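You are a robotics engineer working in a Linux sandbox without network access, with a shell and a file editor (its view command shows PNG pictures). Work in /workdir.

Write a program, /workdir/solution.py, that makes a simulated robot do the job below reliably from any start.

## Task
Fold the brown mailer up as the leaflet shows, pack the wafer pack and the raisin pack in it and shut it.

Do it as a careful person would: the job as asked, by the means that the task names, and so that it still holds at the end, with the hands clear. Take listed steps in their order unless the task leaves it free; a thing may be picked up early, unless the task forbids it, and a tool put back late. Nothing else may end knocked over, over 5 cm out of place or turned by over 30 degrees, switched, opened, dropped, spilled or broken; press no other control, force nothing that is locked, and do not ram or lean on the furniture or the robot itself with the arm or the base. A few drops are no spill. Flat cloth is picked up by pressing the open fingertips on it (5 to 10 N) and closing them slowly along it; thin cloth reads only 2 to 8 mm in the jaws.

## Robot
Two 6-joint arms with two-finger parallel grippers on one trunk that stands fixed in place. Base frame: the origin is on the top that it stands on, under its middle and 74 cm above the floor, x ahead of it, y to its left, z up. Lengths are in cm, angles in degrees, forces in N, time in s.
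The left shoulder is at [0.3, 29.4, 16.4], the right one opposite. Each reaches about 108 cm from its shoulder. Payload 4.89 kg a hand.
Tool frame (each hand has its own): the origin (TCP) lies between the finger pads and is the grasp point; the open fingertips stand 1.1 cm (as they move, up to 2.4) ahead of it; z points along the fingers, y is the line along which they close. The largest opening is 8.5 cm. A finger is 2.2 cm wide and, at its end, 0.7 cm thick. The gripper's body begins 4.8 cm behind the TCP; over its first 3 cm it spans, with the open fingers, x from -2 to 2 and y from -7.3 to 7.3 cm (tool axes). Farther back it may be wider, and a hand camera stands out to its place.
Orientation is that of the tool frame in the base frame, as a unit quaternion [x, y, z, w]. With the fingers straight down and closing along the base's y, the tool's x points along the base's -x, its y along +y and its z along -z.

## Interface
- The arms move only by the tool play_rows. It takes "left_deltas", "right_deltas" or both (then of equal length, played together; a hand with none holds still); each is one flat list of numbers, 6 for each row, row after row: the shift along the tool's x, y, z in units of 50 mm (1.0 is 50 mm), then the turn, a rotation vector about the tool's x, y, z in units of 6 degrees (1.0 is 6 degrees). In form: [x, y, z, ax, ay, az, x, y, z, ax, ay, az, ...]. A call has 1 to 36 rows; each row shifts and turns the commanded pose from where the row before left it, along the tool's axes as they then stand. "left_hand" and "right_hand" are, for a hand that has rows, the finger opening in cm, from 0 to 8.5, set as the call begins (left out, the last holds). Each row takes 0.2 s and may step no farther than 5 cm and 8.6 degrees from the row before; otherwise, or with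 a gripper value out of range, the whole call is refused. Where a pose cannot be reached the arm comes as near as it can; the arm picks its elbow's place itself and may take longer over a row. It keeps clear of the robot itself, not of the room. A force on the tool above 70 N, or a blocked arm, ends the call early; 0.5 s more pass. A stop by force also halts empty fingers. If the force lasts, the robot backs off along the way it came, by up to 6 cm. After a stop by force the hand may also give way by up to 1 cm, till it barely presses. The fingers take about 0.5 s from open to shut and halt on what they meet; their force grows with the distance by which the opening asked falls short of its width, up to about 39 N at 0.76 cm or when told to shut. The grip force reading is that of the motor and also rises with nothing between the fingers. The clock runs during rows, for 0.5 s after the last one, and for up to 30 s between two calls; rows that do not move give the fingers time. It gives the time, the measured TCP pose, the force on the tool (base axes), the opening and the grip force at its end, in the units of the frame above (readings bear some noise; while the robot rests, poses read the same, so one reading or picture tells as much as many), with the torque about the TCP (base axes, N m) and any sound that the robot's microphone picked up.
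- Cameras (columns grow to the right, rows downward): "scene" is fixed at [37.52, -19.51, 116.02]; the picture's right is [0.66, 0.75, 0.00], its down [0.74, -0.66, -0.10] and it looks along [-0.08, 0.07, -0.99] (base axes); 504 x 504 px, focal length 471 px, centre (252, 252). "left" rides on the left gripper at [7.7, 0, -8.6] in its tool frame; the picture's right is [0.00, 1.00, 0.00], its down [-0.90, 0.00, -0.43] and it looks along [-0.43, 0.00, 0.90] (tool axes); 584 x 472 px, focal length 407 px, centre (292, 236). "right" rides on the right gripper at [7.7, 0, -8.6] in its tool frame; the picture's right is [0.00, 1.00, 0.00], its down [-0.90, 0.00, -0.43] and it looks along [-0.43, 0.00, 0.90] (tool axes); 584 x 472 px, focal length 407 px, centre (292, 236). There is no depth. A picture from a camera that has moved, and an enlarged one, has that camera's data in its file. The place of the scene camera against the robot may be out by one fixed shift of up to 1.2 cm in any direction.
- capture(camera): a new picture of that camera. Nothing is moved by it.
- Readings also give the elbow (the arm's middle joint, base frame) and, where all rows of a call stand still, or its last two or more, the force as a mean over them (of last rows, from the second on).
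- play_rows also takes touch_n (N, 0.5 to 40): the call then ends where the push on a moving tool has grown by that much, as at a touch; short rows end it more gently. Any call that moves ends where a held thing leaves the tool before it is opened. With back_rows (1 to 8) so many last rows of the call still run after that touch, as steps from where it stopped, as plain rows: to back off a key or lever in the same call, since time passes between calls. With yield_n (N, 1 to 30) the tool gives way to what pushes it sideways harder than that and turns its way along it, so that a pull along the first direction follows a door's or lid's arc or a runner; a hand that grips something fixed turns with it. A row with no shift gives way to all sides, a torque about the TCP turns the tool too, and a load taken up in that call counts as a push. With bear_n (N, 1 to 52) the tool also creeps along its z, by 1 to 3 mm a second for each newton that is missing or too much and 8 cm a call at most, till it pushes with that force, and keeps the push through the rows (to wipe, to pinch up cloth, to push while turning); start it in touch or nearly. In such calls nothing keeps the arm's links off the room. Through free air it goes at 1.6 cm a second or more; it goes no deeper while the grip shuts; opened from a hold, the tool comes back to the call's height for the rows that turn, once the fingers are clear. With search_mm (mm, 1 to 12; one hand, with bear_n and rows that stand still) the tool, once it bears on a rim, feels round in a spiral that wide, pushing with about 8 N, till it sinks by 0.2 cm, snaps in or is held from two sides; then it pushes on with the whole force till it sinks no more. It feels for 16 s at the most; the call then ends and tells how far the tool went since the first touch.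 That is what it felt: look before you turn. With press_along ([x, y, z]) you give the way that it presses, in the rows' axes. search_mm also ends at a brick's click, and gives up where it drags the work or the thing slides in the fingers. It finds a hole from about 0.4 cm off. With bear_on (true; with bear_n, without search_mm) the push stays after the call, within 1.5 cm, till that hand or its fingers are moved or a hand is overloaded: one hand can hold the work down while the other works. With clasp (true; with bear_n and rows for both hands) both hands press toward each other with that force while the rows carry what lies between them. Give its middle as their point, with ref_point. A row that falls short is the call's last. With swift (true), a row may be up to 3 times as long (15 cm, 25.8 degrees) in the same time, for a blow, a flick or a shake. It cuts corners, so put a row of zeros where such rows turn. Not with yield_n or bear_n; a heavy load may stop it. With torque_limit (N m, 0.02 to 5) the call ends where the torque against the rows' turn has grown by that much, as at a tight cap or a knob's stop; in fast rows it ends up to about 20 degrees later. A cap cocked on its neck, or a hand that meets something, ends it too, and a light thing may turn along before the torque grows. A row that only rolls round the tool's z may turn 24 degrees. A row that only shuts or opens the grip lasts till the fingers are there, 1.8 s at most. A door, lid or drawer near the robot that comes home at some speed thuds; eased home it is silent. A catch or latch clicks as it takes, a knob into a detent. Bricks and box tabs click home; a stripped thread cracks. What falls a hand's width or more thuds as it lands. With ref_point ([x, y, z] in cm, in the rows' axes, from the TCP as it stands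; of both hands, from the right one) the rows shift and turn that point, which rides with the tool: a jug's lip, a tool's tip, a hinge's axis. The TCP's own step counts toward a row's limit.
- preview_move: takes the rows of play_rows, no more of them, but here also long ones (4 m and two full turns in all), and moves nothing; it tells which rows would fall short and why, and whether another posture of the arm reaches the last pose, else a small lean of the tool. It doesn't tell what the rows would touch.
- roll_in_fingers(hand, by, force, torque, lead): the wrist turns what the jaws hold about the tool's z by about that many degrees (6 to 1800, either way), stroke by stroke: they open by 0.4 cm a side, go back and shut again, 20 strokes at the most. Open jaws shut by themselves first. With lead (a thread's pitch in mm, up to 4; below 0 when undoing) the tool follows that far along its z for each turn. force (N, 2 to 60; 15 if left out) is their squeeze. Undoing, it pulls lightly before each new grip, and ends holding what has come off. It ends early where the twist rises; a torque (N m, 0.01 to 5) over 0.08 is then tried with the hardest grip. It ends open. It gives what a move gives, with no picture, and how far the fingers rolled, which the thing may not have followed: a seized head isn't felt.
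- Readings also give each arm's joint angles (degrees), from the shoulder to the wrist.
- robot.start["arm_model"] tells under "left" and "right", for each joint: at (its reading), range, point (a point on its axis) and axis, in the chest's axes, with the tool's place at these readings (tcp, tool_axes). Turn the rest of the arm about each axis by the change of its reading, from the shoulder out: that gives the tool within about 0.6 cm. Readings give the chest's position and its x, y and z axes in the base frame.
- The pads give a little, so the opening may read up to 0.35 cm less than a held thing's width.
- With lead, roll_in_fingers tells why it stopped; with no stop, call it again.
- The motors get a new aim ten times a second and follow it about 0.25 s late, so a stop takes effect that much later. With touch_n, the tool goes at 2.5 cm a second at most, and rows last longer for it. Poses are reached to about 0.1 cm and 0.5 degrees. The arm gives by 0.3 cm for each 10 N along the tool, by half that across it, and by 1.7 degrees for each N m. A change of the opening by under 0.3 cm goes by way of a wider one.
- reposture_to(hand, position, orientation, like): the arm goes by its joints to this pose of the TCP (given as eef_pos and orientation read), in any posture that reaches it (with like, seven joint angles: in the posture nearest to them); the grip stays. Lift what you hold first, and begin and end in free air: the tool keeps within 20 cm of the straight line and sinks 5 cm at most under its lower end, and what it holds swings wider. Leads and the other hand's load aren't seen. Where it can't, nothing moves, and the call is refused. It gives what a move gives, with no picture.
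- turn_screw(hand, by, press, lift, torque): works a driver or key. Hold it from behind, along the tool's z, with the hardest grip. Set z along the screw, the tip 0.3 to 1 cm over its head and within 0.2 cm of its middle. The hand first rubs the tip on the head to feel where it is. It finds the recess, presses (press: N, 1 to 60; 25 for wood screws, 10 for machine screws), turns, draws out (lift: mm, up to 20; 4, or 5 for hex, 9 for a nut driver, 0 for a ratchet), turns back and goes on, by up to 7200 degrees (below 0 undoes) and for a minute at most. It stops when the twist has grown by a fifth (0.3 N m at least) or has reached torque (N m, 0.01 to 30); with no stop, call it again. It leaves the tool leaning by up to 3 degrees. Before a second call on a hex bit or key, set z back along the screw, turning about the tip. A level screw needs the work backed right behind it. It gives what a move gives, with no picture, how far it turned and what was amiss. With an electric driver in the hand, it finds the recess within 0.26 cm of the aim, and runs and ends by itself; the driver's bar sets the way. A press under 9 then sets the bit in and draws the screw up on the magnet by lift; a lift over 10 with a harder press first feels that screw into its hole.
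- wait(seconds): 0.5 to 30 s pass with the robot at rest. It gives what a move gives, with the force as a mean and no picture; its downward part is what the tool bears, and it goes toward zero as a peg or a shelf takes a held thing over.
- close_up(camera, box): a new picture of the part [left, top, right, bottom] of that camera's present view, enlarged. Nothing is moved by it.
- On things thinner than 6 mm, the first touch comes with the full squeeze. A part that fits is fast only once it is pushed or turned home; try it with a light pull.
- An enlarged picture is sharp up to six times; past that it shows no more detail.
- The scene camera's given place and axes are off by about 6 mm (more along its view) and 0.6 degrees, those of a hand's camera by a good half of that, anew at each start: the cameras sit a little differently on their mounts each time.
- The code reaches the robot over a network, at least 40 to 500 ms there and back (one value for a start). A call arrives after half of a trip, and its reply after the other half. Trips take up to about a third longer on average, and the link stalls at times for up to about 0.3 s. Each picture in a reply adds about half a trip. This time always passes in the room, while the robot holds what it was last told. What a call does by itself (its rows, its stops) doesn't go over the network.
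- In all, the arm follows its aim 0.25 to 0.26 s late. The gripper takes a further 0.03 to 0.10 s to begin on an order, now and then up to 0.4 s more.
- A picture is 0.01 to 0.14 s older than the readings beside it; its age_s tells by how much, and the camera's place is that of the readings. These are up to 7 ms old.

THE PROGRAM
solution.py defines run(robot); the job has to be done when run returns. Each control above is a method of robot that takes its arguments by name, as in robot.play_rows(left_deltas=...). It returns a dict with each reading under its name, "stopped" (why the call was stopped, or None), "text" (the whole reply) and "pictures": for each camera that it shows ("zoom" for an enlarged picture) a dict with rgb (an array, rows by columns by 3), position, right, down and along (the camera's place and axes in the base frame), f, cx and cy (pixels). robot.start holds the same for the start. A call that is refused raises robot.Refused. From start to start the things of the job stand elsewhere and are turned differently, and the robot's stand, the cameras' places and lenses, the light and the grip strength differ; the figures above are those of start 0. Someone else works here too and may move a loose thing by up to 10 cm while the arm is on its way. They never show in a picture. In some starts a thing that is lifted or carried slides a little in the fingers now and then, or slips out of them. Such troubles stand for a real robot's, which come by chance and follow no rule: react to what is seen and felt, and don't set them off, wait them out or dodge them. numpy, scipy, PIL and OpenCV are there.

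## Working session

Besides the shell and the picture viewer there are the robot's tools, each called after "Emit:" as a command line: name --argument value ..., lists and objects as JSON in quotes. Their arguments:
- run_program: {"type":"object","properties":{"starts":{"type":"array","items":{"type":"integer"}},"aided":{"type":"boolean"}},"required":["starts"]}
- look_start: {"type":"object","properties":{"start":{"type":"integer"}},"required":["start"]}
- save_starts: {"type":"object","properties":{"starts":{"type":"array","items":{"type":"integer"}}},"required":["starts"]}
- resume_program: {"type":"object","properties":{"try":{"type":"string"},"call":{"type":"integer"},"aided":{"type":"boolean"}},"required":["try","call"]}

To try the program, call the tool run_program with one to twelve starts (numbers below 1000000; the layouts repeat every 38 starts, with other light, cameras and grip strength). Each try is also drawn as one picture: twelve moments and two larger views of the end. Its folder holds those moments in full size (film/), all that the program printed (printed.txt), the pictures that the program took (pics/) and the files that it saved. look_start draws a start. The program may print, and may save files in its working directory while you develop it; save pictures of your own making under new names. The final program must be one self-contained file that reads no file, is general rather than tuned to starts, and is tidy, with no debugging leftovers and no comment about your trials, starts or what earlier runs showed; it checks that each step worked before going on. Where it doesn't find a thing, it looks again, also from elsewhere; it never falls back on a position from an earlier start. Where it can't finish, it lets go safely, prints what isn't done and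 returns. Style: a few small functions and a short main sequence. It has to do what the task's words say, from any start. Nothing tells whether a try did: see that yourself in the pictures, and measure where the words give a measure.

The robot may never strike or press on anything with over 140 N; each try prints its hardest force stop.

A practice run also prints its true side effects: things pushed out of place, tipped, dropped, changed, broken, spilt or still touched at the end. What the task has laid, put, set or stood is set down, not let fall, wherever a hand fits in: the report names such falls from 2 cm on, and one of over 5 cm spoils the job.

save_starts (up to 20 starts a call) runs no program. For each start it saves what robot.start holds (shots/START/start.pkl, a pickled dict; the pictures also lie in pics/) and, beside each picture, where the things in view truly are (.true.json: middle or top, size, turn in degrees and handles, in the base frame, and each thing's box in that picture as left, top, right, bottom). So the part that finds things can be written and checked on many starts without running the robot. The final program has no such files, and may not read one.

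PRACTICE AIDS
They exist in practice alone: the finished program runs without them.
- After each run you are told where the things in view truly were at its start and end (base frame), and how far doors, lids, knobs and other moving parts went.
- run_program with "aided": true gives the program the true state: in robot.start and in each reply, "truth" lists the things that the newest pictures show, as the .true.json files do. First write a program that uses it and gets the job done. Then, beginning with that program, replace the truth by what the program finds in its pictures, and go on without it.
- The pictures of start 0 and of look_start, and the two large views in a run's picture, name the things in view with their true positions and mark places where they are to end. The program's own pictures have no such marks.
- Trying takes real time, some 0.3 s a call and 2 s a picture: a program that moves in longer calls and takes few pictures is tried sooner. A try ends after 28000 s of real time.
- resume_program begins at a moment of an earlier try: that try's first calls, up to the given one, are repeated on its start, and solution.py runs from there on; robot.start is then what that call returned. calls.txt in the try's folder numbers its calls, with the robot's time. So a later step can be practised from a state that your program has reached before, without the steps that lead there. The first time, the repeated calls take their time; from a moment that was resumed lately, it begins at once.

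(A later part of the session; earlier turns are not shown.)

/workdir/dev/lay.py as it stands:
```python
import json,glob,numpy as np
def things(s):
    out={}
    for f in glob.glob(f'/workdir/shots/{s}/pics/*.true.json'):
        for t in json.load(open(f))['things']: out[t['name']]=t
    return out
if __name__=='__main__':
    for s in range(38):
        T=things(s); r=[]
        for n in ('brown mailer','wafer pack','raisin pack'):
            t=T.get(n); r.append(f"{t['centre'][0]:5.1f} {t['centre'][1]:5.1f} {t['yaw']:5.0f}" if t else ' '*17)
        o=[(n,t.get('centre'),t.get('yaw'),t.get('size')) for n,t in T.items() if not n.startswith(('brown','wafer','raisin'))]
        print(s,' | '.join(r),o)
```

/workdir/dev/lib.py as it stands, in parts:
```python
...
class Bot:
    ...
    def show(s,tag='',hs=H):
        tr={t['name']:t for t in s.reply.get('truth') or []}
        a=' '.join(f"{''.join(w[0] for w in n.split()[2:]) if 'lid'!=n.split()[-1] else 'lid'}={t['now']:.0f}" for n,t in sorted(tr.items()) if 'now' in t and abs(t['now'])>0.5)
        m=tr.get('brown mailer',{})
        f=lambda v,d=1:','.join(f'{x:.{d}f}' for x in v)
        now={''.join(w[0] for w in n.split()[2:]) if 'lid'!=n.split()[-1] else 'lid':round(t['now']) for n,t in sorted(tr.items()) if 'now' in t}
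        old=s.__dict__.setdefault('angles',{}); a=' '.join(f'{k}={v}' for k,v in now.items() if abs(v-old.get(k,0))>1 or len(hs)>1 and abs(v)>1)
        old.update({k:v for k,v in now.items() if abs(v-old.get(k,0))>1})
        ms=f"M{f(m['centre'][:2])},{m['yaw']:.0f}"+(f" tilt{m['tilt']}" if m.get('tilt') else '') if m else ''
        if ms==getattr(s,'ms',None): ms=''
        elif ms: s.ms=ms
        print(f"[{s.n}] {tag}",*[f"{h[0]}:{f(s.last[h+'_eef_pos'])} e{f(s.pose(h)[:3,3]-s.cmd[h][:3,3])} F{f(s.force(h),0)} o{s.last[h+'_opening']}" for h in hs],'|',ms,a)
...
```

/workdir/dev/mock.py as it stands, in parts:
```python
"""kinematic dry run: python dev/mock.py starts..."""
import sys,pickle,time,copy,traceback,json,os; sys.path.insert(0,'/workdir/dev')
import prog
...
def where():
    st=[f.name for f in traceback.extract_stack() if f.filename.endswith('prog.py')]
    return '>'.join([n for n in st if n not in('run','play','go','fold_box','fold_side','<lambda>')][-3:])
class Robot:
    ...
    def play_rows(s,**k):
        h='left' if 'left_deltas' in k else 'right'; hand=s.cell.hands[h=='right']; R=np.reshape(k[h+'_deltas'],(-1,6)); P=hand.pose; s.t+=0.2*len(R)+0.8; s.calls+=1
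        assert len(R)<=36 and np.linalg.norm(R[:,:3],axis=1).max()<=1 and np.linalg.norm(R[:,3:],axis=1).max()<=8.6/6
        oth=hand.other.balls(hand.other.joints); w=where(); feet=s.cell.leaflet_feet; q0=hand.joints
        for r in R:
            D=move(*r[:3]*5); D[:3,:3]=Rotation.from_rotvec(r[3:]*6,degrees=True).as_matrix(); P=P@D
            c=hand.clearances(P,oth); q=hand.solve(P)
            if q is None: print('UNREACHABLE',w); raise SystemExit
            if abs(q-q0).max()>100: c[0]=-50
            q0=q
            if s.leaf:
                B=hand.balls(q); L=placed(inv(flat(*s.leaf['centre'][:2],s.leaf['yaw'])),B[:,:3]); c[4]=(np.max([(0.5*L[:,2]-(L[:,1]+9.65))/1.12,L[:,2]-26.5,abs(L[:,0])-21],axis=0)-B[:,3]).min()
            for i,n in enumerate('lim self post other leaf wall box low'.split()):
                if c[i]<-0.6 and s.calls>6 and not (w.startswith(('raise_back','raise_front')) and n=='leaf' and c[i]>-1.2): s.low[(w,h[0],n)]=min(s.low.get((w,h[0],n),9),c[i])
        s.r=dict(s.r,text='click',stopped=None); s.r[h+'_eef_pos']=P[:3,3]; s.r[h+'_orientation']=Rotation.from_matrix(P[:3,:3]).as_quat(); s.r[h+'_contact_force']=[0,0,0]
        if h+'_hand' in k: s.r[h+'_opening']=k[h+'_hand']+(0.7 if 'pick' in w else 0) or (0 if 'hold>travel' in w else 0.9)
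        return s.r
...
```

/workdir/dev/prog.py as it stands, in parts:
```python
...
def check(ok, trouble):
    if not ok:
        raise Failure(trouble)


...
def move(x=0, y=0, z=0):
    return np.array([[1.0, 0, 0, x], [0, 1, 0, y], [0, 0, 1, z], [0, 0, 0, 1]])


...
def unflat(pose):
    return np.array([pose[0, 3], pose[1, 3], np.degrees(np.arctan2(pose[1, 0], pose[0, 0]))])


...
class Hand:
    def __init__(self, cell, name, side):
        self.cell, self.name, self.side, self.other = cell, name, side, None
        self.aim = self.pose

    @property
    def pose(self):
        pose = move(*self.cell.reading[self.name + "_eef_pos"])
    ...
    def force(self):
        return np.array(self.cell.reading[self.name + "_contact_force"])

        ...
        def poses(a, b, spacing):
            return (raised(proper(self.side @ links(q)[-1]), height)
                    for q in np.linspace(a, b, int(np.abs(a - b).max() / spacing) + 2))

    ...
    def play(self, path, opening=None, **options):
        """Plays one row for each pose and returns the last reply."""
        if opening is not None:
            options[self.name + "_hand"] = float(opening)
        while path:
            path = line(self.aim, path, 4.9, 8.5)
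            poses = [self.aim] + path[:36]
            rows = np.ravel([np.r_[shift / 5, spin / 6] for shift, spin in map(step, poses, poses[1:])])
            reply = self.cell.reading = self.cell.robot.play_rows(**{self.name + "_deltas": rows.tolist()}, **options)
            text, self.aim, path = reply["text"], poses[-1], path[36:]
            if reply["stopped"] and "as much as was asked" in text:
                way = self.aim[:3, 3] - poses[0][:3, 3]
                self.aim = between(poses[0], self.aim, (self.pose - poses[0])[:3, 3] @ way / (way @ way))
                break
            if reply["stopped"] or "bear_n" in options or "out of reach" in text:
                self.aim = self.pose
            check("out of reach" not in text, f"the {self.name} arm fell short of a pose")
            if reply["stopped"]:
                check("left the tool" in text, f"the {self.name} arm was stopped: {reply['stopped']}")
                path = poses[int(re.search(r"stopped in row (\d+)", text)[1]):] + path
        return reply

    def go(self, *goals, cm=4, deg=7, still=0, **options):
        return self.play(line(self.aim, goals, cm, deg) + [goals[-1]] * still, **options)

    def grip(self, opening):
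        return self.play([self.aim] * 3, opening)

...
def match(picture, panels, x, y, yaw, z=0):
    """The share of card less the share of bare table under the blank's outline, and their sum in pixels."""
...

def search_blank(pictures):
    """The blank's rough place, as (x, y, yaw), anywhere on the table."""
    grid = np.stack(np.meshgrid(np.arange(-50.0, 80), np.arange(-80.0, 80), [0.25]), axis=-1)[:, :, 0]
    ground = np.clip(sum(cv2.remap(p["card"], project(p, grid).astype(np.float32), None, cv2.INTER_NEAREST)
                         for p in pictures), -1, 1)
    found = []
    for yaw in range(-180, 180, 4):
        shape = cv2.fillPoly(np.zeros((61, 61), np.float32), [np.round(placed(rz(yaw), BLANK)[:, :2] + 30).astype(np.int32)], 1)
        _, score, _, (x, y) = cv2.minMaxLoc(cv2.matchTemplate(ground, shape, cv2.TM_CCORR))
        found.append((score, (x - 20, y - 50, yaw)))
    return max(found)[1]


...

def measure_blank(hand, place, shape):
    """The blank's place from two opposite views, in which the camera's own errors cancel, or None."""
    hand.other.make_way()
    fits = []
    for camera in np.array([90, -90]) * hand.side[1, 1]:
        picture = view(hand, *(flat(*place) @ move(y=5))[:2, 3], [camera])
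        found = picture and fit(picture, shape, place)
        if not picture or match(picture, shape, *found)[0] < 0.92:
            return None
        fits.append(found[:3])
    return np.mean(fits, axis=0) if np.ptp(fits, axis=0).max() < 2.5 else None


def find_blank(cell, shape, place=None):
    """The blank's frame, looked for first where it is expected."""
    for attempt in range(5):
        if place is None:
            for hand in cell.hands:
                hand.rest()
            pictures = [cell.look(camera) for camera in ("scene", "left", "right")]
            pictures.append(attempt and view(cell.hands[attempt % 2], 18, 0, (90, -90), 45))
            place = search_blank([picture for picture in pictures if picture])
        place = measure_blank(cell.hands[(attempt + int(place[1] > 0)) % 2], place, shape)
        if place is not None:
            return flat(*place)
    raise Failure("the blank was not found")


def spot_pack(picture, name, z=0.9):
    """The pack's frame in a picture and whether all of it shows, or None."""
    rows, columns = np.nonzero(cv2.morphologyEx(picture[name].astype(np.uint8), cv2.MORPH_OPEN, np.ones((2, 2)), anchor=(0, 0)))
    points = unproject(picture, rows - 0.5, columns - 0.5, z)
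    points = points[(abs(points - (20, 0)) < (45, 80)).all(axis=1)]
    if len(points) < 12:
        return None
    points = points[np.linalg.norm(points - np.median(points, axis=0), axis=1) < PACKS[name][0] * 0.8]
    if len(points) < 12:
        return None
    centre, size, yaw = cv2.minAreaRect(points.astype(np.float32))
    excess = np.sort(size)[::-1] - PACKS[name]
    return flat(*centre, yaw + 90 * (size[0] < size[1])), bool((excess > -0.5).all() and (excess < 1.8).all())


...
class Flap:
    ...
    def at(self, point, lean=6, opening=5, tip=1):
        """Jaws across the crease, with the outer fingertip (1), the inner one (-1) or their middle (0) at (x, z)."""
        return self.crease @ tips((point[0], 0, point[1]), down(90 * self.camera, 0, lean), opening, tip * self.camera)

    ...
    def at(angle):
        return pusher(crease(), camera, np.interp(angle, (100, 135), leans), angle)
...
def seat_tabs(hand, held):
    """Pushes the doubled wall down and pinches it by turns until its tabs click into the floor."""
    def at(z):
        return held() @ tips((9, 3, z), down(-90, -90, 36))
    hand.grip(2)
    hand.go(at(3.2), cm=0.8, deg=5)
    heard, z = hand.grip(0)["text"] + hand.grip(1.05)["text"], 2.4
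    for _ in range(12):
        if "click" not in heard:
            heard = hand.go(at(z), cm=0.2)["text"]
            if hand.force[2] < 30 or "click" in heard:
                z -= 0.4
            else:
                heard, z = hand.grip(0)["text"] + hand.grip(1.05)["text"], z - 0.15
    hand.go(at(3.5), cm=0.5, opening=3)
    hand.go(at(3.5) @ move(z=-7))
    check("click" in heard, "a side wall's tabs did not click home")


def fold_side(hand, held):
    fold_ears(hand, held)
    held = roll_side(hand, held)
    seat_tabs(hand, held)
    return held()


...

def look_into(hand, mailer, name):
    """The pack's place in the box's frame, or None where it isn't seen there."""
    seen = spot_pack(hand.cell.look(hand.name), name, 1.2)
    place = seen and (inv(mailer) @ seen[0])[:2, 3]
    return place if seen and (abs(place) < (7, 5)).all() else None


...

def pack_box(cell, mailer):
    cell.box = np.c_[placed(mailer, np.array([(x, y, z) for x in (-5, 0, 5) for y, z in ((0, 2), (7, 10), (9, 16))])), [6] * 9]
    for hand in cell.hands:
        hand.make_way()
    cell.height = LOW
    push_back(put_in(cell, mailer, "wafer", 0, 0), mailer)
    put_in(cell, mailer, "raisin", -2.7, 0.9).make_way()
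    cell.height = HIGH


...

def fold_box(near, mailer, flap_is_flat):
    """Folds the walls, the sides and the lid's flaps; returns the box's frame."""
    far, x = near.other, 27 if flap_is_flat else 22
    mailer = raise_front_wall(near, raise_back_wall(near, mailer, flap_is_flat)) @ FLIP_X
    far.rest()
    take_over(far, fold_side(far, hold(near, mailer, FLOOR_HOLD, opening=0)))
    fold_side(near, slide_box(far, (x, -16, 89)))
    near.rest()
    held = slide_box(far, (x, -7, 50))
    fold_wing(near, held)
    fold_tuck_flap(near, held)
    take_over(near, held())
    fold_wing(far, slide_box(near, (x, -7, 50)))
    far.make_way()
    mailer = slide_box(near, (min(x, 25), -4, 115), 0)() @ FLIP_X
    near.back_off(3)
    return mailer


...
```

```bash
cd /workdir; cat > dev/trace.py <<'E'
"""logging proxy for practice runs"""
import sys,traceback,re,pickle,numpy as np
sys.path.insert(0,'/workdir/dev')
import prog
SKIP=('run','play','go','fold_box','<lambda>','<listcomp>','<genexpr>','wait','look')
def where():
    st=[f.name for f in traceback.extract_stack() if f.filename.endswith('prog.py')]
    return [n for n in st if n not in SKIP]
f=lambda v,d=1:','.join(f'{x:.{d}f}' for x in v)
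def notes(r):
    t=r.get('text','')
    keep=[l.strip() for l in t.split('\n') if l.strip() and not re.match(r'\s*(time_s|left_|right_|chest|truth|picture|\[)',l)]
    return ' | '.join(keep)
class Proxy:
    def __init__(s,robot,shots=()):
        s.r=robot; s.start=robot.start; s.Refused=robot.Refused; s.n=0; s.log=open('log.txt','w'); s.ang={}; s.pos={}; s.top=None; s.acc={}; s.shots=shots; s.t=0
    def say(s,*a): print(*a,file=s.log,flush=True)
    def __getattr__(s,name):
        def call(**k):
            w=where(); top='>'.join(w[:2]) if w and w[0] in('fetch','fold_side','pack_box') else (w or [''])[0]
            if top!=s.top:
                s.flush(); s.top=top; s.first=s.n+1
            r=getattr(s.r,name)(**k); s.n+=1; s.t=r.get('time_s',s.t)
            ch=[]
            for t in r.get('truth') or []:
                n=t['name']
                if 'now' in t:
                    a=''.join(x[0] for x in n.split()[2:]) if n.split()[-1]!='lid' else 'lid'
                    if abs(t['now']-s.ang.get(a,0))>1.5: s.ang[a]=t['now']; ch.append(f"{a}={t['now']:.0f}"); s.acc[a]=ch[-1]
                elif 'centre' in t and 'yaw' in t and len(n.split())==2:
                    v=np.r_[t['centre'],t['yaw']]; a={'brown':'M','wafer':'W','raisin':'R'}.get(n.split()[0],'Leaf')
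                    if a not in s.pos or (abs(v-s.pos[a])>(0.15,0.15,0.15,0.9)).any():
                        s.pos[a]=v; ch.append(f"{a}({f(v[:3])},{v[3]:.0f}"+(f" tilt{t['tilt']}" if t.get('tilt') else '')+')'); s.acc[a]=ch[-1]
            hs=[h for h in('left','right') if h+'_deltas' in k]
            d=' '.join(f"{h[0]}:{f(r[h+'_eef_pos'])} F{f(r[h+'_contact_force'],0)} o{r[h+'_opening']}" for h in hs)
            x=notes(r) if name=='play_rows' else ''
            s.say(s.n,'>'.join(w[-2:]),name if name!='play_rows' else '',k.get('camera',''),d,'|',*ch,('!! '+x[:230]) if x else '')
            return r
        return call
    def flush(s):
        if s.top is not None: print(f'[{s.first}-{s.n}] {s.t:.0f}s',s.top,*s.acc.values())
        s.acc={}
def watch(P,*names):
    def wrapf(n,fn):
        def g(*a,**k):
            r=fn(*a,**k); v=r[0] if isinstance(r,tuple) and len(r)==2 and isinstance(r[0],np.ndarray) else r
            P.say('    =',n,f(prog.unflat(v),2) if isinstance(v,np.ndarray) and v.shape==(4,4) else f(v,2) if isinstance(v,(np.ndarray,tuple)) else v,r[1] if v is not r else ''); return r
        return g
    for n in names: setattr(prog,n,wrapf(n,getattr(prog,n)))
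def traced(robot,fn):
    P=Proxy(robot); watch(P,'fit','measure_blank','find_blank','spot_pack','search_blank','look_into','land')
    try: fn(P)
    except Exception as e:
        print('FAILED',repr(e),'@','>'.join(f'{x.name}:{x.lineno}' for x in traceback.extract_tb(e.__traceback__)[1:]))
    P.flush()
E
cat > solution.py <<'E'
import sys; sys.path.insert(0,'/workdir/dev')
import trace_dev
def run(robot): trace_dev.traced(robot,trace_dev.prog.run)
E
mv dev/trace.py dev/trace_dev.py; sed -n 55,66p dev/lib.py; grep -n "def notes" -A6 dev/lib.py
```

```text
        s.r=robot; s.take(robot.start); s.n=0; s.things={}; s.take(robot.start); s.cmd={h:s.pose(h) for h in H}
    def take(s,r):
        if 'left_eef_pos' in r: s.last=r
        if hasattr(s,'things'):
            for t in r.get('truth') or []: s.things[t['name']]=t
        s.reply=r
        return r
    def pose(s,h): return T(Rot.from_quat(s.last[h+'_orientation']).as_matrix(),s.last[h+'_eef_pos'])
    def force(s,h): return np.array(s.last[h+'_contact_force'])
    def play(s,paths,grip={},**kw):
        n=max(len(p) for p in paths.values())
        cur={h:s.pose(h) for h in paths}
51:def notes(r):
52-    return ' | '.join(l for l in r['text'].split('\n') if not l.startswith(('stops so far','time_s','left_','right_','chest','left joints allow','right joints allow')))
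53-class Bot:
54-    def __init__(s,robot):
55-        s.r=robot; s.take(robot.start); s.n=0; s.things={}; s.take(robot.start); s.cmd={h:s.pose(h) for h in H}
56-    def take(s,r):
57-        if 'left_eef_pos' in r: s.last=r
```

```bash
cd /workdir; sed -i "s/(time_s|left_|right_|chest|truth|picture|\\\\\[)/(time_s|left_|right_|chest|truth|picture|stops so far|left joints|right joints|hardest press)/" dev/trace_dev.py; grep -n "re.match" dev/trace_dev.py
```

```text
12:    keep=[l.strip() for l in t.split('\n') if l.strip() and not re.match(r'\s*(time_s|left_|right_|chest|truth|picture|stops so far|left joints|right joints|hardest press)',l)]
```

Emit:
run_program --starts '[5]' --aided true

```text
start 5: the program ran to its end; ended at 521 s after 267 calls; force stops 0; side effects: mailer left side is still touched; mailer left inner is still touched; picture: runs/075_start5/film.png
truly, at the start (base frame, cm): brown mailer middle [29.7, -0.6, 0.2], turned 94.0 degrees; wafer pack middle [29.3, -33.9, 0.9], turned 156.0 degrees; brown mailer inside top [29.3, -0.7, 0.3], turned 94.0 degrees; raisin pack middle [23.6, 42.6, 0.9], turned -154.0 degrees; brown mailer right front ear middle [37.5, 11.4, 0.2], turned to -0.0 degrees (shut 90.0, open 0.0); brown mailer right inner wall middle [28.3, 18.7, 0.2], turned to 0.0 degrees (shut 90.0, open 0.0); brown mailer right wall top middle [28.6, 15.3, 0.2], turned to 0.0 degrees (shut 90.0, open 0.0); brown mailer left front ear middle [39.1, -11.5, 0.2], turned to -0.0 degrees (shut 90.0, open 0.0); brown mailer right outer wall middle [28.8, 11.8, 0.2], turned to -0.0 degrees (shut 90.0, open 0.0); brown mailer front wall middle [38.4, 0.0, 0.2], turned to 0.0 degrees (shut 90.0, open 0.0); brown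 mailer left inner wall middle [31.0, -20.0, 0.2], turned to 0.0 degrees (shut 90.0, open 0.0); brown mailer left wall top middle [30.8, -16.6, 0.2], turned to 0.0 degrees (shut 90.0, open 0.0); brown mailer left outer wall middle [30.6, -13.1, 0.2], turned to -0.0 degrees (shut 90.0, open 0.0); brown mailer right back ear middle [20.2, 10.2, 0.2], turned to 0.0 degrees (shut 90.0, open 0.0)
truly, at the end (base frame, cm): brown mailer middle [27.1, -16.2, 0.2], turned 89.0 degrees; wafer pack middle [28.1, -45.5, 0.9], turned 180.0 degrees; brown mailer inside top [26.7, -16.2, 0.3], turned 89.0 degrees; raisin pack middle [28.0, 45.8, 0.9], turned -90.0 degrees; brown mailer left inner wall middle [27.0, -24.8, 3.4], turned to 97.7 degrees (shut 90.0, open 0.0); brown mailer left outer wall middle [27.0, -25.5, 3.3], turned to 90.3 degrees (shut 90.0, open 0.0); brown mailer left wall top middle [27.0, -25.1, 6.5], turned to 82.8 degrees (shut 90.0, open 0.0); brown mailer left back ear middle [23.6, -25.1, 3.4], turned to 89.8 degrees (shut 90.0, open 0.0); brown mailer right wall top middle [27.3, -7.2, 6.4], turned to 93.4 degrees (shut 90.0, open 0.0); brown mailer front wall middle [33.1, -16.3, 3.3], turned to 85.0 degrees (shut 90.0, open 0.0); brown mailer right lid wing middle [19.1, -5.5, 11.6], turned to 0.2 degrees (shut 90.0, open 0.0); brown mailer back wall middle [21.2, -16.1, 3.3], turned to 85.0 degrees (shut 90.0, open 0.0); brown mailer left lid wing middle [18.7, -26.6, 11.6], turned to 0.1 degrees (shut 90.0, open 0.0); brown mailer lid middle [18.9, -16.0, 11.5], turned to -17.0 degrees (shut 90.0, open 0.0); brown mailer tuck flap middle [15.9, -16.0, 19.2], turned to 1.7 degrees (shut 90.0, open 0.0)
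truly, parts that move: brown mailer right front ear turns from 90 (shut) to 0 (open) degrees: -0 at the start, -72.1 to 157.7 on the way, 89.5 at the end; brown mailer right inner wall turns from 90 (shut) to 0 (open) degrees: 0 at the start, 0 to 134.6 on the way, 85.9 at the end; brown mailer right wall top turns from 90 (shut) to 0 (open) degrees: 0 at the start, -0.1 to 93.8 on the way, 93.4 at the end; brown mailer left front ear turns from 90 (shut) to 0 (open) degrees: -0 at the start, -72.1 to 151.4 on the way, 89.8 at the end; brown mailer right outer wall turns from 90 (shut) to 0 (open) degrees: -0 at the start, -0 to 90.5 on the way, 89.5 at the end; brown mailer front wall turns from 90 (shut) to 0 (open) degrees: 0 at the start, 0 to 160.9 on the way, 85 at the end; brown mailer left inner wall turns from 90 (shut) to 0 (open) degrees: 0 at the start, 0 to 130.9 on the way, 97.7 at the end; brown mailer left wall top turns from 90 (shut) to 0 (open) degrees: 0 at the start, -1.4 to 82.8 on the way, 82.8 at the end
[1-15] 22s fetch>find_blank M(29.7,-0.6,0.2,94) W(29.3,-33.9,0.9,156) R(23.6,42.6,0.9,-154)
[16-17] 22s fetch>find_pack
[18-71] 124s fetch>drag_blank W(28.1,-45.5,0.9,180) R(28.1,45.8,0.9,-90) M(26.6,16.1,0.2,85) fw=44
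[72-79] 138s fetch>find_blank
[80-120] 230s raise_back_wall M(27.1,16.2,0.2,85) tf=2 lid=-15 bw=87 lbe=-28 rbe=-58
[121-134] 262s raise_front_wall M(27.0,16.2,0.2,85) Leaf(-18.0,2.1,13.3,96) rbe=-28 liw=2 fw=93 lfe=-36 rfe=-36
[135-136] 267s rest M(27.0,16.0,0.2,85)
[137-141] 282s hold M(27.0,16.0,0.2,84)
[142-153] 313s fold_side>fold_ears lbe=92 bw=82 lfe=84 fw=82
[154-173] 352s fold_side>roll_side M(27.2,16.2,0.2,84) liw=125 lwt=49 low=90 lfe=89 lbe=89
[174-194] 382s fold_side>seat_tabs lwt=82 liw=97 lbe=91 fw=83 bw=83
[195-201] 403s take_over lid=-17
[202-204] 411s slide_box M(26.9,-15.9,0.2,89)
[205-216] 441s fold_side>fold_ears rbe=92 rfe=88
[217-236] 480s fold_side>roll_side M(27.0,-16.0,0.2,89) riw=128 rwt=41 row=90 rbe=89 rfe=90
FAILED Failure("a side wall's tabs did not click home") @ run:1104>fold_box:1088>fold_side:942>seat_tabs:936>check:21
[237-267] 521s fold_side>seat_tabs riw=87 rwt=93 rbe=91 M(27.1,-16.2,0.2,89) bw=85 fw=85
```

```bash
cd /workdir; sed -n 1,200p runs/075_start5/log.txt | cut -c1-200 | head -130
```

```text
1 rest>travel   l:29.9,25.0,28.0 F0,-0,-0 o8.52 | M(29.7,-0.6,0.2,94) W(29.3,-33.9,0.9,156) R(23.6,42.6,0.9,-154) 
2 rest>travel   l:30.0,24.9,28.0 F-0,1,-0 o8.52 | 
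3 rest>travel   r:30.0,-24.8,27.9 F-0,-0,-0 o8.5 | 
4 rest>travel   r:30.1,-25.1,28.1 F0,-0,-0 o8.5 | 
5 fetch>find_blank capture scene  | 
6 fetch>find_blank capture left  | 
7 fetch>find_blank capture right  | 
    = search_blank 30.00,-1.00,92.00 
8 make_way>travel   r:33.9,-36.1,36.1 F-0,-0,-1 o8.5 | 
9 make_way>travel   r:34.1,-36.1,36.0 F-0,1,0 o8.5 | 
10 view>travel   l:25.0,5.8,32.9 F0,0,-0 o8.52 | 
11 view>travel   l:25.0,5.8,33.0 F1,-0,0 o8.52 | 
12 measure_blank>view capture left  | 
    = fit 29.66,-0.28,94.02,0.37 
13 view>travel   l:25.0,-8.2,33.1 F-1,-0,0 o8.52 | 
14 view>travel   l:25.1,-8.1,33.0 F1,-0,-0 o8.52 | 
15 measure_blank>view capture left  | 
    = fit 29.91,-1.15,94.00,0.36 
    = measure_blank 29.79,-0.71,94.01 
    = find_blank 29.79,-0.71,94.01 
16 fetch>find_pack capture scene  | 
    = spot_pack 28.91,-33.59,157.37 True
17 fetch>find_pack capture scene  | 
    = spot_pack 23.01,42.63,25.90 True
18 fetch>drag_blank capture scene  | 
    = fit 29.42,-0.11,94.37,-1.55 
19 move_pack>find_pack capture scene  | 
    = spot_pack 28.91,-33.59,157.26 True
20 make_way>travel   l:34.0,36.0,36.0 F-1,-0,0 o8.52 | 
21 make_way>travel   l:34.0,36.0,36.0 F1,-1,0 o8.52 | 
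22 pick>travel   r:32.2,-35.2,14.0 F0,0,-0 o8.5 | 
23 pick>travel   r:32.1,-34.9,13.6 F-0,0,-0 o8.5 | 
24 move_pack>pick capture right  | 
    = spot_pack 29.36,-33.94,156.52 True
25 move_pack>pick   r:30.5,-34.6,6.0 F-0,-1,0 o8.5 | 
26 move_pack>pick   r:29.9,-34.0,2.8 F-1,0,-0 o8.5 | 
27 pick>grip   r:29.9,-34.0,2.9 F-0,0,1 o3.93 | 
28 lay>carry   r:28.6,-45.5,5.9 F-0,0,0 o3.93 | W(28.1,-45.5,4.0,-180) 
29 lay>carry   r:28.7,-45.5,4.0 F-1,-0,-1 o3.93 | W(28.1,-45.5,2.0,180) 
30 lay>carry   r:28.6,-45.5,2.9 F0,1,1 o3.93 | W(28.1,-45.5,0.9,180) !! stopped in row 6 (right hand): the force on the tool changed by as much as was asked; the commanded pose now lies on the row's l
31 back_off>grip   r:28.6,-45.5,2.9 F1,-0,-0 o8.55 | 
32 lay>back_off   r:30.5,-45.6,9.8 F-0,0,0 o8.55 | 
33 make_way>travel   r:34.0,-36.0,36.0 F0,-0,1 o8.55 | 
34 make_way>travel   r:34.0,-36.0,35.9 F-1,-1,0 o8.55 | 
35 move_pack>find_pack capture scene  | 
    = spot_pack 22.99,42.62,26.47 True
36 pick>travel   l:30.9,46.4,13.8 F-0,1,1 o8.52 | 
37 pick>travel   l:31.0,46.5,11.0 F0,0,0 o8.52 | 
38 move_pack>pick capture left  | 
    = spot_pack 23.42,42.20,26.95 True
39 move_pack>pick   l:26.5,43.9,5.1 F-0,1,-0 o8.52 | 
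40 move_pack>pick   l:24.7,42.9,3.0 F0,0,-1 o8.52 | 
41 pick>grip   l:24.7,42.9,3.0 F-2,0,-0 o4.23 | R(23.7,42.3,0.9,-153) 
42 lay>carry   l:28.0,47.0,5.9 F0,-0,-0 o4.23 | R(28.0,45.9,3.8,-90) 
43 lay>carry   l:28.0,47.0,4.0 F-0,-1,-0 o4.23 | R(28.0,45.9,1.9,-90) 
44 lay>carry   l:28.1,47.0,3.0 F1,1,1 o4.23 | R(28.1,45.8,0.9,-90) !! stopped in row 6 (left hand): the force on the tool changed by as much as was asked; the commanded pose now lies on the row's line
45 back_off>grip   l:28.0,47.0,3.0 F-0,-0,0 o8.55 | 
46 lay>back_off   l:28.0,51.5,8.1 F-0,-0,-1 o8.55 | 
47 make_way>travel   l:34.0,36.2,36.0 F0,0,0 o8.55 | 
48 make_way>travel   l:34.0,36.0,36.0 F0,0,0 o8.55 | 
49 hold>travel   r:24.0,-5.5,13.8 F-0,-2,1 o8.55 | 
50 hold>travel   r:24.2,-5.5,2.2 F0,1,-0 o8.55 | 
51 hold>press   r:24.1,-5.5,1.6 F-0,2,5 o8.55 | 
52 hold>press   r:24.1,-5.5,1.6 F-7,-3,39 o8.56 | 
53 fetch>drag_blank capture scene  | 
    = fit 29.42,-0.11,94.37,-1.55 
54 land>travel   l:39.4,5.9,14.3 F-0,0,0 o5.02 | 
55 land>travel   l:39.4,5.9,3.4 F0,-0,-0 o5.02 | 
56 scoop>land   l:39.4,5.9,2.9 F0,0,0 o5.02 | 
57 scoop>land   l:39.5,5.9,2.4 F-0,-0,-0 o5.02 | !! stopped in row 7 (left hand): the force on the tool changed by as much as was asked; the commanded pose now lies on the row's line, as far along as 
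    = land 6.72,-0.05 
58 drag_blank>scoop   l:39.4,5.9,2.3 F2,-1,1 o5.02 | 
59 drag_blank>scoop   l:38.8,5.9,2.4 F2,-0,0 o5.1 | !! stopped in row 8 (left hand): the force on the tool changed by as much as was asked; the commanded pose now lies on the row's line, as far along 
60 drag_blank>scoop   l:38.6,5.9,2.3 F13,4,-0 o5.24 | 
61 drag_blank>scoop   l:38.5,6.0,2.3 F17,7,-1 o5.3 | 
62 drag_blank>scoop   l:35.1,5.7,7.9 F8,3,7 o5.18 | M(29.5,-0.6,0.2,95) fw=62 
63 drag_blank>scoop   l:38.1,5.8,2.8 F-1,-0,0 o5.02 | fw=27 
64 drag_blank>take   l:34.9,5.7,6.3 F3,1,-1 o5.02 | fw=65 
65 take>grip   l:34.8,5.6,6.4 F-1,-3,1 o0.32 | fw=88 
66 fetch>drag_blank   l:38.4,5.9,5.2 F0,1,4 o0.32 | fw=53 
67 make_way>travel   r:33.9,-36.0,34.7 F-1,-1,-0 o8.55 | M(29.5,-0.6,0.2,94) 
68 make_way>travel   r:34.0,-36.1,36.1 F0,-1,0 o8.55 | 
69 fetch>drag_blank   l:36.5,20.9,5.1 F-1,-4,7 o0.32 | M(26.6,16.1,0.2,85) 
70 back_off>grip   l:36.5,20.9,5.1 F0,0,0 o4.0 | fw=44 
71 drag_blank>back_off   l:39.3,20.6,8.9 F-0,-1,-1 o4.0 | 
72 make_way>travel   l:33.8,35.7,35.7 F0,1,0 o4.0 | 
73 make_way>travel   l:34.0,36.2,36.0 F-1,-0,-0 o4.0 | 
74 view>travel   r:21.9,9.4,33.2 F0,1,0 o8.55 | 
75 view>travel   r:22.1,9.6,33.0 F0,1,0 o8.55 | 
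76 measure_blank>view capture right  | 
    = fit 26.60,16.00,84.30,0.40 
77 view>travel   r:22.0,11.8,33.4 F-1,1,-0 o8.55 | 
78 view>travel   r:22.0,11.8,33.4 F-0,-0,0 o8.55 | 
79 measure_blank>view capture right  | 
    = fit 26.85,16.00,84.38,0.25 
    = measure_blank 26.73,16.00,84.34 
    = find_blank 26.73,16.00,84.34 
80 hold>travel   r:29.4,12.3,14.2 F-0,-1,0 o8.55 | 
81 hold>travel   r:29.6,12.2,13.9 F1,-1,1 o8.55 | 
82 hold>travel   r:29.5,12.2,2.3 F-0,0,-0 o8.55 | 
83 hold>press   r:29.5,12.3,1.8 F-2,-1,5 o8.55 | 
84 hold>press   r:29.5,12.3,1.7 F-9,-4,41 o8.57 | 
85 land>travel   l:-0.2,16.2,14.4 F1,0,-1 o5.02 | 
86 land>travel   l:-0.1,15.5,3.4 F0,-0,-0 o5.02 | 
87 scoop>land   l:-0.1,15.5,2.9 F-1,-0,-0 o5.02 | 
88 scoop>land   l:-0.2,15.4,2.4 F-0,1,1 o5.02 | !! stopped in row 6 (left hand): the force on the tool changed by as much as was asked; the commanded pose now lies on the row's line, as far along as t
    = land 6.16,0.00 
89 raise_back_wall>scoop   l:-0.2,15.4,2.4 F0,-0,1 o5.02 | 
90 raise_back_wall>scoop   l:0.2,15.4,2.4 F-2,0,1 o5.02 | !! stopped in row 7 (left hand): the force on the tool changed by as much as was asked; the commanded pose now lies on the row's line, as far 
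91 raise_back_wall>scoop   l:0.5,15.4,2.3 F-12,1,4 o5.21 | M(26.8,16.1,0.2,85) 
92 raise_back_wall>scoop   l:0.6,15.4,2.3 F-15,2,4 o5.22 | 
93 raise_back_wall>scoop   l:3.8,15.1,7.2 F-0,0,0 o5.01 | M(27.1,16.1,0.2,85) tf=15 
94 raise_back_wall>scoop   l:-0.4,15.5,4.6 F1,-1,1 o5.01 | 
95 land>travel   l:-0.2,15.4,3.5 F-1,-0,0 o5.01 | 
96 land>travel   l:-0.3,15.7,3.6 F-0,-0,0 o5.01 | 
97 scoop>land   l:-0.3,15.7,3.1 F0,0,-0 o5.01 | 
98 scoop>land   l:-0.3,15.8,2.4 F0,0,1 o5.01 | tf=12 !! stopped in row 8 (left hand): the force on the tool changed by as much as was asked; the commanded pose now lies on the row's line, as far along
    = land 6.16,0.00 
99 raise_back_wall>scoop   l:-0.3,15.8,2.4 F2,-1,3 o5.01 | 
100 raise_back_wall>scoop   l:0.9,15.6,2.4 F-2,0,2 o5.06 | !! stopped in row 12 (left hand): the force on the tool changed by as much as was asked; the commanded pose now lies on the row's line, as fa
101 raise_back_wall>scoop   l:1.0,15.6,2.4 F-15,1,3 o5.24 | 
102 raise_back_wall>scoop   l:4.3,15.4,7.3 F-5,-0,1 o5.03 | M(27.1,16.2,0.2,84) tf=63 lid=5 
103 raise_back_wall>scoop   l:1.5,15.5,2.5 F-1,-0,0 o5.05 | tf=29 lid=0 
104 raise_back_wall>take   l:4.2,15.3,5.7 F-2,1,1 o5.03 | tf=60 lid=4 
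105 take>grip   l:4.0,15.3,5.7 F-5,1,1 o0.29 | M(27.1,16.2,0.2,85) tf=88 lid=2 
106 raise_back_wall   l:26.6,13.2,22.0 F-2,-2,-6 o0.32 | tf=-19 bw=103 lid=5 
107 raise_back_wall wait   | 
108 raise_back_wall   l:14.2,14.4,21.3 F3,-3,-7 o0.26 | M(27.0,16.2,0.2,84 tilt1) tf=21 lid=3 bw=64 
109 back_off>grip   l:14.2,14.4,21.3 F-1,0,0 o4.95 | tf=8 
110 raise_back_wall>back_off   l:14.2,14.6,28.3 F0,1,0 o4.95 | bw=51 tf=6 lid=1 
```

```bash
cd /workdir; awk '($1>=154 && $1<=194) || $1>=217' runs/075_start5/log.txt | grep -v '^ *=' | cut -c1-170 | sed 's/fold_side>//'
```

```text
154 land>travel   r:25.2,-4.8,14.0 F0,-1,-0 o5.01 | 
155 land>travel   r:25.5,-4.4,3.5 F0,0,0 o5.01 | M(27.2,16.0,0.2,84) 
156 scoop>land   r:25.5,-4.4,3.0 F-0,-0,1 o5.01 | 
157 scoop>land   r:25.6,-4.5,2.4 F-0,-1,1 o5.01 | !! stopped in row 7 (right hand): the force on the tool changed by as much as was asked; the commanded pose now lies on 
158 roll_side>scoop   r:25.6,-4.5,2.4 F-1,0,1 o5.01 | 
159 roll_side>scoop   r:25.7,-4.0,2.4 F-1,-3,-1 o5.07 | !! stopped in row 6 (right hand): the force on the tool changed by as much as was asked; the commanded pose now li
160 roll_side>scoop   r:25.8,-3.9,2.3 F-1,-12,2 o5.2 | 
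161 roll_side>scoop   r:25.7,-3.8,2.3 F-2,-16,0 o5.2 | 
162 roll_side>scoop   r:26.1,-0.2,8.0 F1,-6,8 o5.08 | M(27.2,16.2,0.2,84) liw=58 lwt=8 
163 roll_side>scoop   r:25.7,-3.3,2.9 F-0,0,1 o5.0 | liw=25 lwt=-0 
164 roll_side   r:27.3,12.0,11.4 F1,-0,3 o5.0 | liw=53 lwt=10 low=86 lfe=89 
165 roll_side wait   | 
166 roll_side   r:26.4,-2.5,16.3 F-0,-0,-0 o5.0 | liw=28 lwt=1 low=43 
167 roll_side   r:26.1,-5.6,10.2 F-0,0,-0 o4.29 | lfe=84 
168 roll_side   r:27.0,2.9,11.4 F-1,-0,1 o4.29 | liw=31 lwt=3 low=77 lfe=87 
169 roll_side   r:27.4,6.8,6.8 F1,4,1 o4.32 | lwt=21 liw=114 low=87 lfe=89 lbe=89 
170 roll_side   r:27.4,7.1,6.6 F1,2,3 o3.3 | lwt=18 liw=131 low=90 
171 roll_side   r:27.4,7.3,6.5 F3,5,3 o2.24 | lwt=25 
172 roll_side   r:27.4,7.4,6.4 F0,10,5 o1.62 | lwt=32 liw=129 
173 roll_side   r:27.4,7.2,6.2 F1,-1,6 o1.12 | lwt=49 liw=125 
174 seat_tabs>grip   r:27.4,7.2,6.2 F-1,2,1 o2.02 | lwt=45 liw=119 
175 seat_tabs   r:25.1,7.5,5.1 F1,3,2 o2.02 | liw=124 lwt=44 
176 seat_tabs>grip   r:25.1,7.3,5.1 F1,-4,1 o0.9 | liw=122 lwt=57 
177 seat_tabs>grip   r:25.1,7.4,5.1 F0,0,-1 o1.14 | lwt=54 
178 seat_tabs   r:25.1,7.4,4.5 F0,-2,4 o1.12 | lwt=56 
179 seat_tabs   r:25.1,7.4,4.2 F-0,1,-1 o1.12 | !! stopped in row 2 (right hand): the held thing left the tool; the commanded pose is now the measured one
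180 seat_tabs   r:25.1,7.4,4.0 F2,2,1 o1.08 | 
181 seat_tabs   r:25.0,7.4,3.6 F-0,2,6 o1.08 | liw=120 lwt=58 
182 seat_tabs   r:25.1,7.4,3.5 F-2,-2,11 o1.08 | liw=112 lwt=66 
183 seat_tabs   r:25.1,7.4,3.4 F-3,-1,21 o1.1 | liw=109 lwt=70 
184 seat_tabs   r:25.2,7.4,3.4 F-6,-5,34 o1.08 | 
185 seat_tabs>grip   r:25.1,7.3,3.3 F-6,-6,31 o0.97 | 
186 seat_tabs>grip   r:25.2,7.3,3.4 F-2,-0,4 o1.05 | liw=111 lwt=68 
187 seat_tabs   r:25.2,7.4,3.3 F-6,-5,36 o1.12 | liw=110 lbe=91 
188 seat_tabs>grip   r:25.2,7.3,3.3 F-7,-9,38 o0.91 | lwt=71 
189 seat_tabs>grip   r:25.2,7.3,3.4 F-1,1,2 o1.04 | liw=112 lwt=67 
190 seat_tabs   r:25.2,7.4,3.2 F-5,-4,38 o1.14 | liw=100 lwt=79 
191 seat_tabs>grip   r:25.2,7.3,3.2 F-10,-13,47 o0.96 | lwt=82 !! heard: click, click
192 seat_tabs>grip   r:25.2,7.3,3.3 F-2,-1,4 o1.01 | fw=83 
193 seat_tabs   r:24.9,7.3,5.4 F0,-0,0 o3.02 | liw=97 bw=83 
194 seat_tabs   r:29.1,7.0,11.0 F-0,-0,0 o3.02 | 
217 land>travel   l:27.7,4.7,13.9 F-0,0,0 o5.04 | 
218 land>travel   l:27.6,4.4,3.8 F0,-1,0 o5.04 | 
219 scoop>land   l:27.6,4.4,3.3 F-1,-0,0 o5.04 | 
220 scoop>land   l:27.4,4.5,2.4 F-1,0,-0 o5.04 | !! stopped in row 8 (left hand): the force on the tool changed by as much as was asked; the commanded pose now lies on th
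221 roll_side>scoop   l:27.4,4.5,2.4 F-1,-1,2 o5.04 | 
222 roll_side>scoop   l:27.5,4.0,2.4 F0,2,-0 o5.07 | !! stopped in row 6 (left hand): the force on the tool changed by as much as was asked; the commanded pose now lies o
223 roll_side>scoop   l:27.5,3.8,2.4 F1,12,0 o5.2 | M(27.0,-16.1,0.2,89) 
224 roll_side>scoop   l:27.4,3.6,2.3 F0,14,-0 o5.27 | M(26.9,-16.3,0.2,89) 
225 roll_side>scoop   l:27.4,0.1,8.0 F-0,3,4 o5.13 | riw=55 rwt=12 
226 roll_side>scoop   l:27.3,3.2,2.9 F0,-1,-0 o5.06 | riw=24 rwt=-0 
227 roll_side   l:27.2,-12.4,11.4 F-1,-0,1 o5.06 | riw=50 rwt=10 row=89 
228 roll_side wait   | 
229 roll_side   l:28.1,2.1,16.2 F-0,-1,0 o5.06 | riw=28 rwt=1 
230 roll_side   l:28.1,5.4,10.3 F0,0,1 o4.37 | row=45 
231 roll_side   l:27.9,-3.2,11.4 F1,1,0 o4.37 | riw=32 rwt=3 row=78 
232 roll_side   l:27.8,-7.1,6.8 F1,-1,3 o4.37 | rwt=19 riw=114 row=86 rbe=89 
233 roll_side   l:27.8,-7.5,6.7 F2,-3,3 o3.24 | M(27.0,-16.0,0.2,89) rwt=15 riw=125 row=88 
234 roll_side   l:27.8,-7.4,6.5 F-0,-2,2 o2.26 | rwt=18 riw=135 row=90 
235 roll_side   l:27.8,-7.4,6.4 F0,-7,6 o1.78 | rwt=25 rfe=90 
236 roll_side   l:27.8,-7.2,6.3 F1,1,7 o1.31 | rwt=41 riw=128 
237 seat_tabs>grip   l:27.8,-7.2,6.2 F1,-2,-0 o2.06 | riw=123 
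238 seat_tabs   l:25.4,-7.3,5.1 F1,-2,0 o2.06 | riw=127 rwt=39 
239 seat_tabs>grip   l:25.4,-7.0,5.1 F-1,6,1 o0.92 | riw=122 rwt=57 
240 seat_tabs>grip   l:25.4,-7.1,5.1 F1,-2,0 o1.03 | rwt=55 
241 seat_tabs   l:25.5,-7.1,4.6 F-0,8,8 o1.01 | riw=120 rwt=58 
242 seat_tabs   l:25.5,-7.1,4.2 F0,5,7 o1.01 | 
243 seat_tabs   l:25.5,-7.1,3.8 F-0,7,6 o1.01 | 
244 seat_tabs   l:25.5,-7.1,3.6 F-4,10,14 o0.95 | riw=117 rwt=62 
245 seat_tabs   l:25.6,-7.1,3.4 F-4,7,20 o1.01 | riw=102 rwt=78 
246 seat_tabs   l:25.5,-7.1,3.3 F0,1,0 o1.08 | riw=92 rwt=88 !! heard: click, click | stopped in row 3 (left hand): the held thing left the tool; the commanded 
247 seat_tabs   l:25.5,-7.2,3.2 F-10,8,29 o1.2 | 
248 seat_tabs   l:25.6,-7.2,3.1 F-13,11,40 o1.2 | rwt=90 
249 seat_tabs>grip   l:25.6,-7.0,3.1 F-14,14,43 o0.97 | 
250 seat_tabs>grip   l:25.6,-7.2,3.1 F-11,10,37 o1.2 | riw=89 rbe=91 
251 seat_tabs   l:25.7,-7.2,3.1 F-12,11,40 o1.2 | 
252 seat_tabs>grip   l:25.7,-7.1,3.1 F-13,16,42 o0.99 | 
253 seat_tabs>grip   l:25.7,-7.2,3.1 F-13,12,39 o1.22 | 
254 seat_tabs   l:25.7,-7.2,3.1 F-13,12,44 o1.22 | 
255 seat_tabs>grip   l:25.7,-7.1,3.1 F-13,18,46 o0.96 | rwt=92 
256 seat_tabs>grip   l:25.8,-7.3,3.0 F-15,14,47 o1.23 | 
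257 seat_tabs   l:25.8,-7.3,3.0 F-16,14,51 o1.23 | 
258 seat_tabs>grip   l:25.8,-7.1,3.0 F-10,18,51 o0.94 | 
259 seat_tabs>grip   l:25.9,-7.3,3.0 F-16,12,50 o1.21 | M(27.1,-16.2,0.2,89) riw=87 
260 seat_tabs   l:25.9,-7.3,3.0 F-14,14,53 o1.21 | 
261 seat_tabs>grip   l:25.9,-7.2,3.0 F-12,17,55 o0.96 | 
262 seat_tabs>grip   l:25.9,-7.3,3.0 F-12,17,54 o1.19 | rwt=93 
263 seat_tabs   l:25.9,-7.3,3.0 F-15,14,59 o1.19 | 
264 seat_tabs>grip   l:25.9,-7.2,3.0 F-14,18,61 o0.96 | 
265 seat_tabs>grip   l:25.9,-7.3,3.0 F-13,13,59 o1.2 | bw=85 fw=85 
266 seat_tabs   l:25.8,-7.3,5.4 F-0,0,-1 o3.01 | 
267 seat_tabs   l:29.8,-7.5,11.2 F0,-0,-0 o3.01 | 
```

```bash
cd /workdir; python - <<'E'
p='dev/prog.py'; s=open(p).read()
def rep(a,b):
    global s
    assert s.count(a)>=1,a
    s=s.replace(a,b)
rep("        self.aim = self.pose\n\n    @property\n    def pose","        self.aim, self.clicks = self.pose, 0\n\n    @property\n    def pose")
rep('''            text, self.aim, path = reply["text"], poses[-1], path[36:]
''','''            text, self.aim, path = reply["text"], poses[-1], path[36:]
            self.clicks += text.count("click")
''')
a=s.index("    hand.grip(2)\n    hand.go(at(3.2)"); b=s.index("def fold_side(")
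s=s[:a]+'''    hand.grip(2)
    hand.go(at(3.2), cm=0.8, deg=5)
    hand.clicks, pinch, z = 0, True, 2.25
    for _ in range(14):
        if pinch:
            hand.grip(0)
            hand.grip(1.05)
        if hand.clicks >= 2:
            break
        hand.go(at(z), cm=0.2)
        pinch = hand.force[2] > 30 and hand.clicks < 2
        z -= 0.15 if pinch else 0.4
    hand.go(at(3.5), cm=0.5, opening=3)
    hand.go(at(3.5) @ move(z=-7))
    check(hand.clicks, "a side wall's tabs did not click home")


'''+s[b:]
rep("hand.clicks, pinch, z = 0, True, 2.25","hand.clicks, pinch, z = 0, True, 2.4")
open(p,'w').write(s)
p='dev/trace_dev.py'; s=open(p).read()
rep("    def __init__(s,robot,shots=()):\n        s.r=robot; s.start=robot.start;","    def __init__(s,robot,resume=None,shots=()):\n        s.old=pickle.load(open(f'/workdir/runs/{resume[0]}/replies.pkl','rb'))[:resume[1]+1] if resume else [('start',{},robot.start)]\n        s.rec=s.old[:1]; s.r=robot; s.start=s.old[0][2];")
rep("            r=getattr(s.r,name)(**k); s.n+=1;","""            if s.n+1<len(s.old):
                n0,k0,r=s.old[s.n+1]
                if n0!=name or set(k0)!=set(k) or any(np.shape(k0[a])!=np.shape(k[a]) or (k0[a]!=k[a] if isinstance(k[a],str) else np.abs(np.subtract(k0[a],k[a],dtype=float)).max()>0.02) for a in k): print('DIVERGED at',s.n+1,w); raise SystemExit
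            else: r=getattr(s.r,name)(**k)
            s.rec.append((name,k,dict(r)))
            s.n+=1;""")
rep("        if s.top is not None: print(","        if s.top is not None and s.n+1>=len(s.old): print(")
rep("def traced(robot,fn):\n    P=Proxy(robot);","def traced(robot,fn,resume=None):\n    P=Proxy(robot,resume);")
rep("    P.flush()\n","    P.flush(); pickle.dump(P.rec,open('replies.pkl','wb'))\n")
rep("            x=notes(r) if name=='play_rows' else ''","            x=notes(r) if name=='play_rows' else ''\n            x=re.sub(r'stopped in row (\\d+) \\(\\w+ hand\\): the force on the tool changed.*',r'touch \\1',x); x=re.sub(r'stopped in row (\\d+) \\(\\w+ hand\\): the held thing left.*',r'left-tool \\1',x)\n            if x and not re.fullmatch(r'(heard: [click, ]*)?( \\| )?((touch|left-tool) \\d+)?',x) and s.n+1>len(s.old): print('   !',s.n,w[-2:],x[:260])")
open(p,'w').write(s)
E
cat > dev/sol.sh <<'E'
# usage: sol.sh [try call]
if [ -n "$1" ]; then R="('$1',$2)"; else R=None; fi
cat > /workdir/solution.py <<F
import sys; sys.path.insert(0,'/workdir/dev')
import trace_dev
def run(robot): trace_dev.traced(robot,trace_dev.prog.run,$R)
F
E
bash dev/sol.sh; sed -i "s/text='click'/text='click, click'/" dev/mock.py; python dev/mock.py 5
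```

```text
5 ok 683s 265 calls cpu 6 wP:r15 rP:l30 drag l wB:r15 rB:l8 | raise_back_wall>overbend:l:other=-2.0
```

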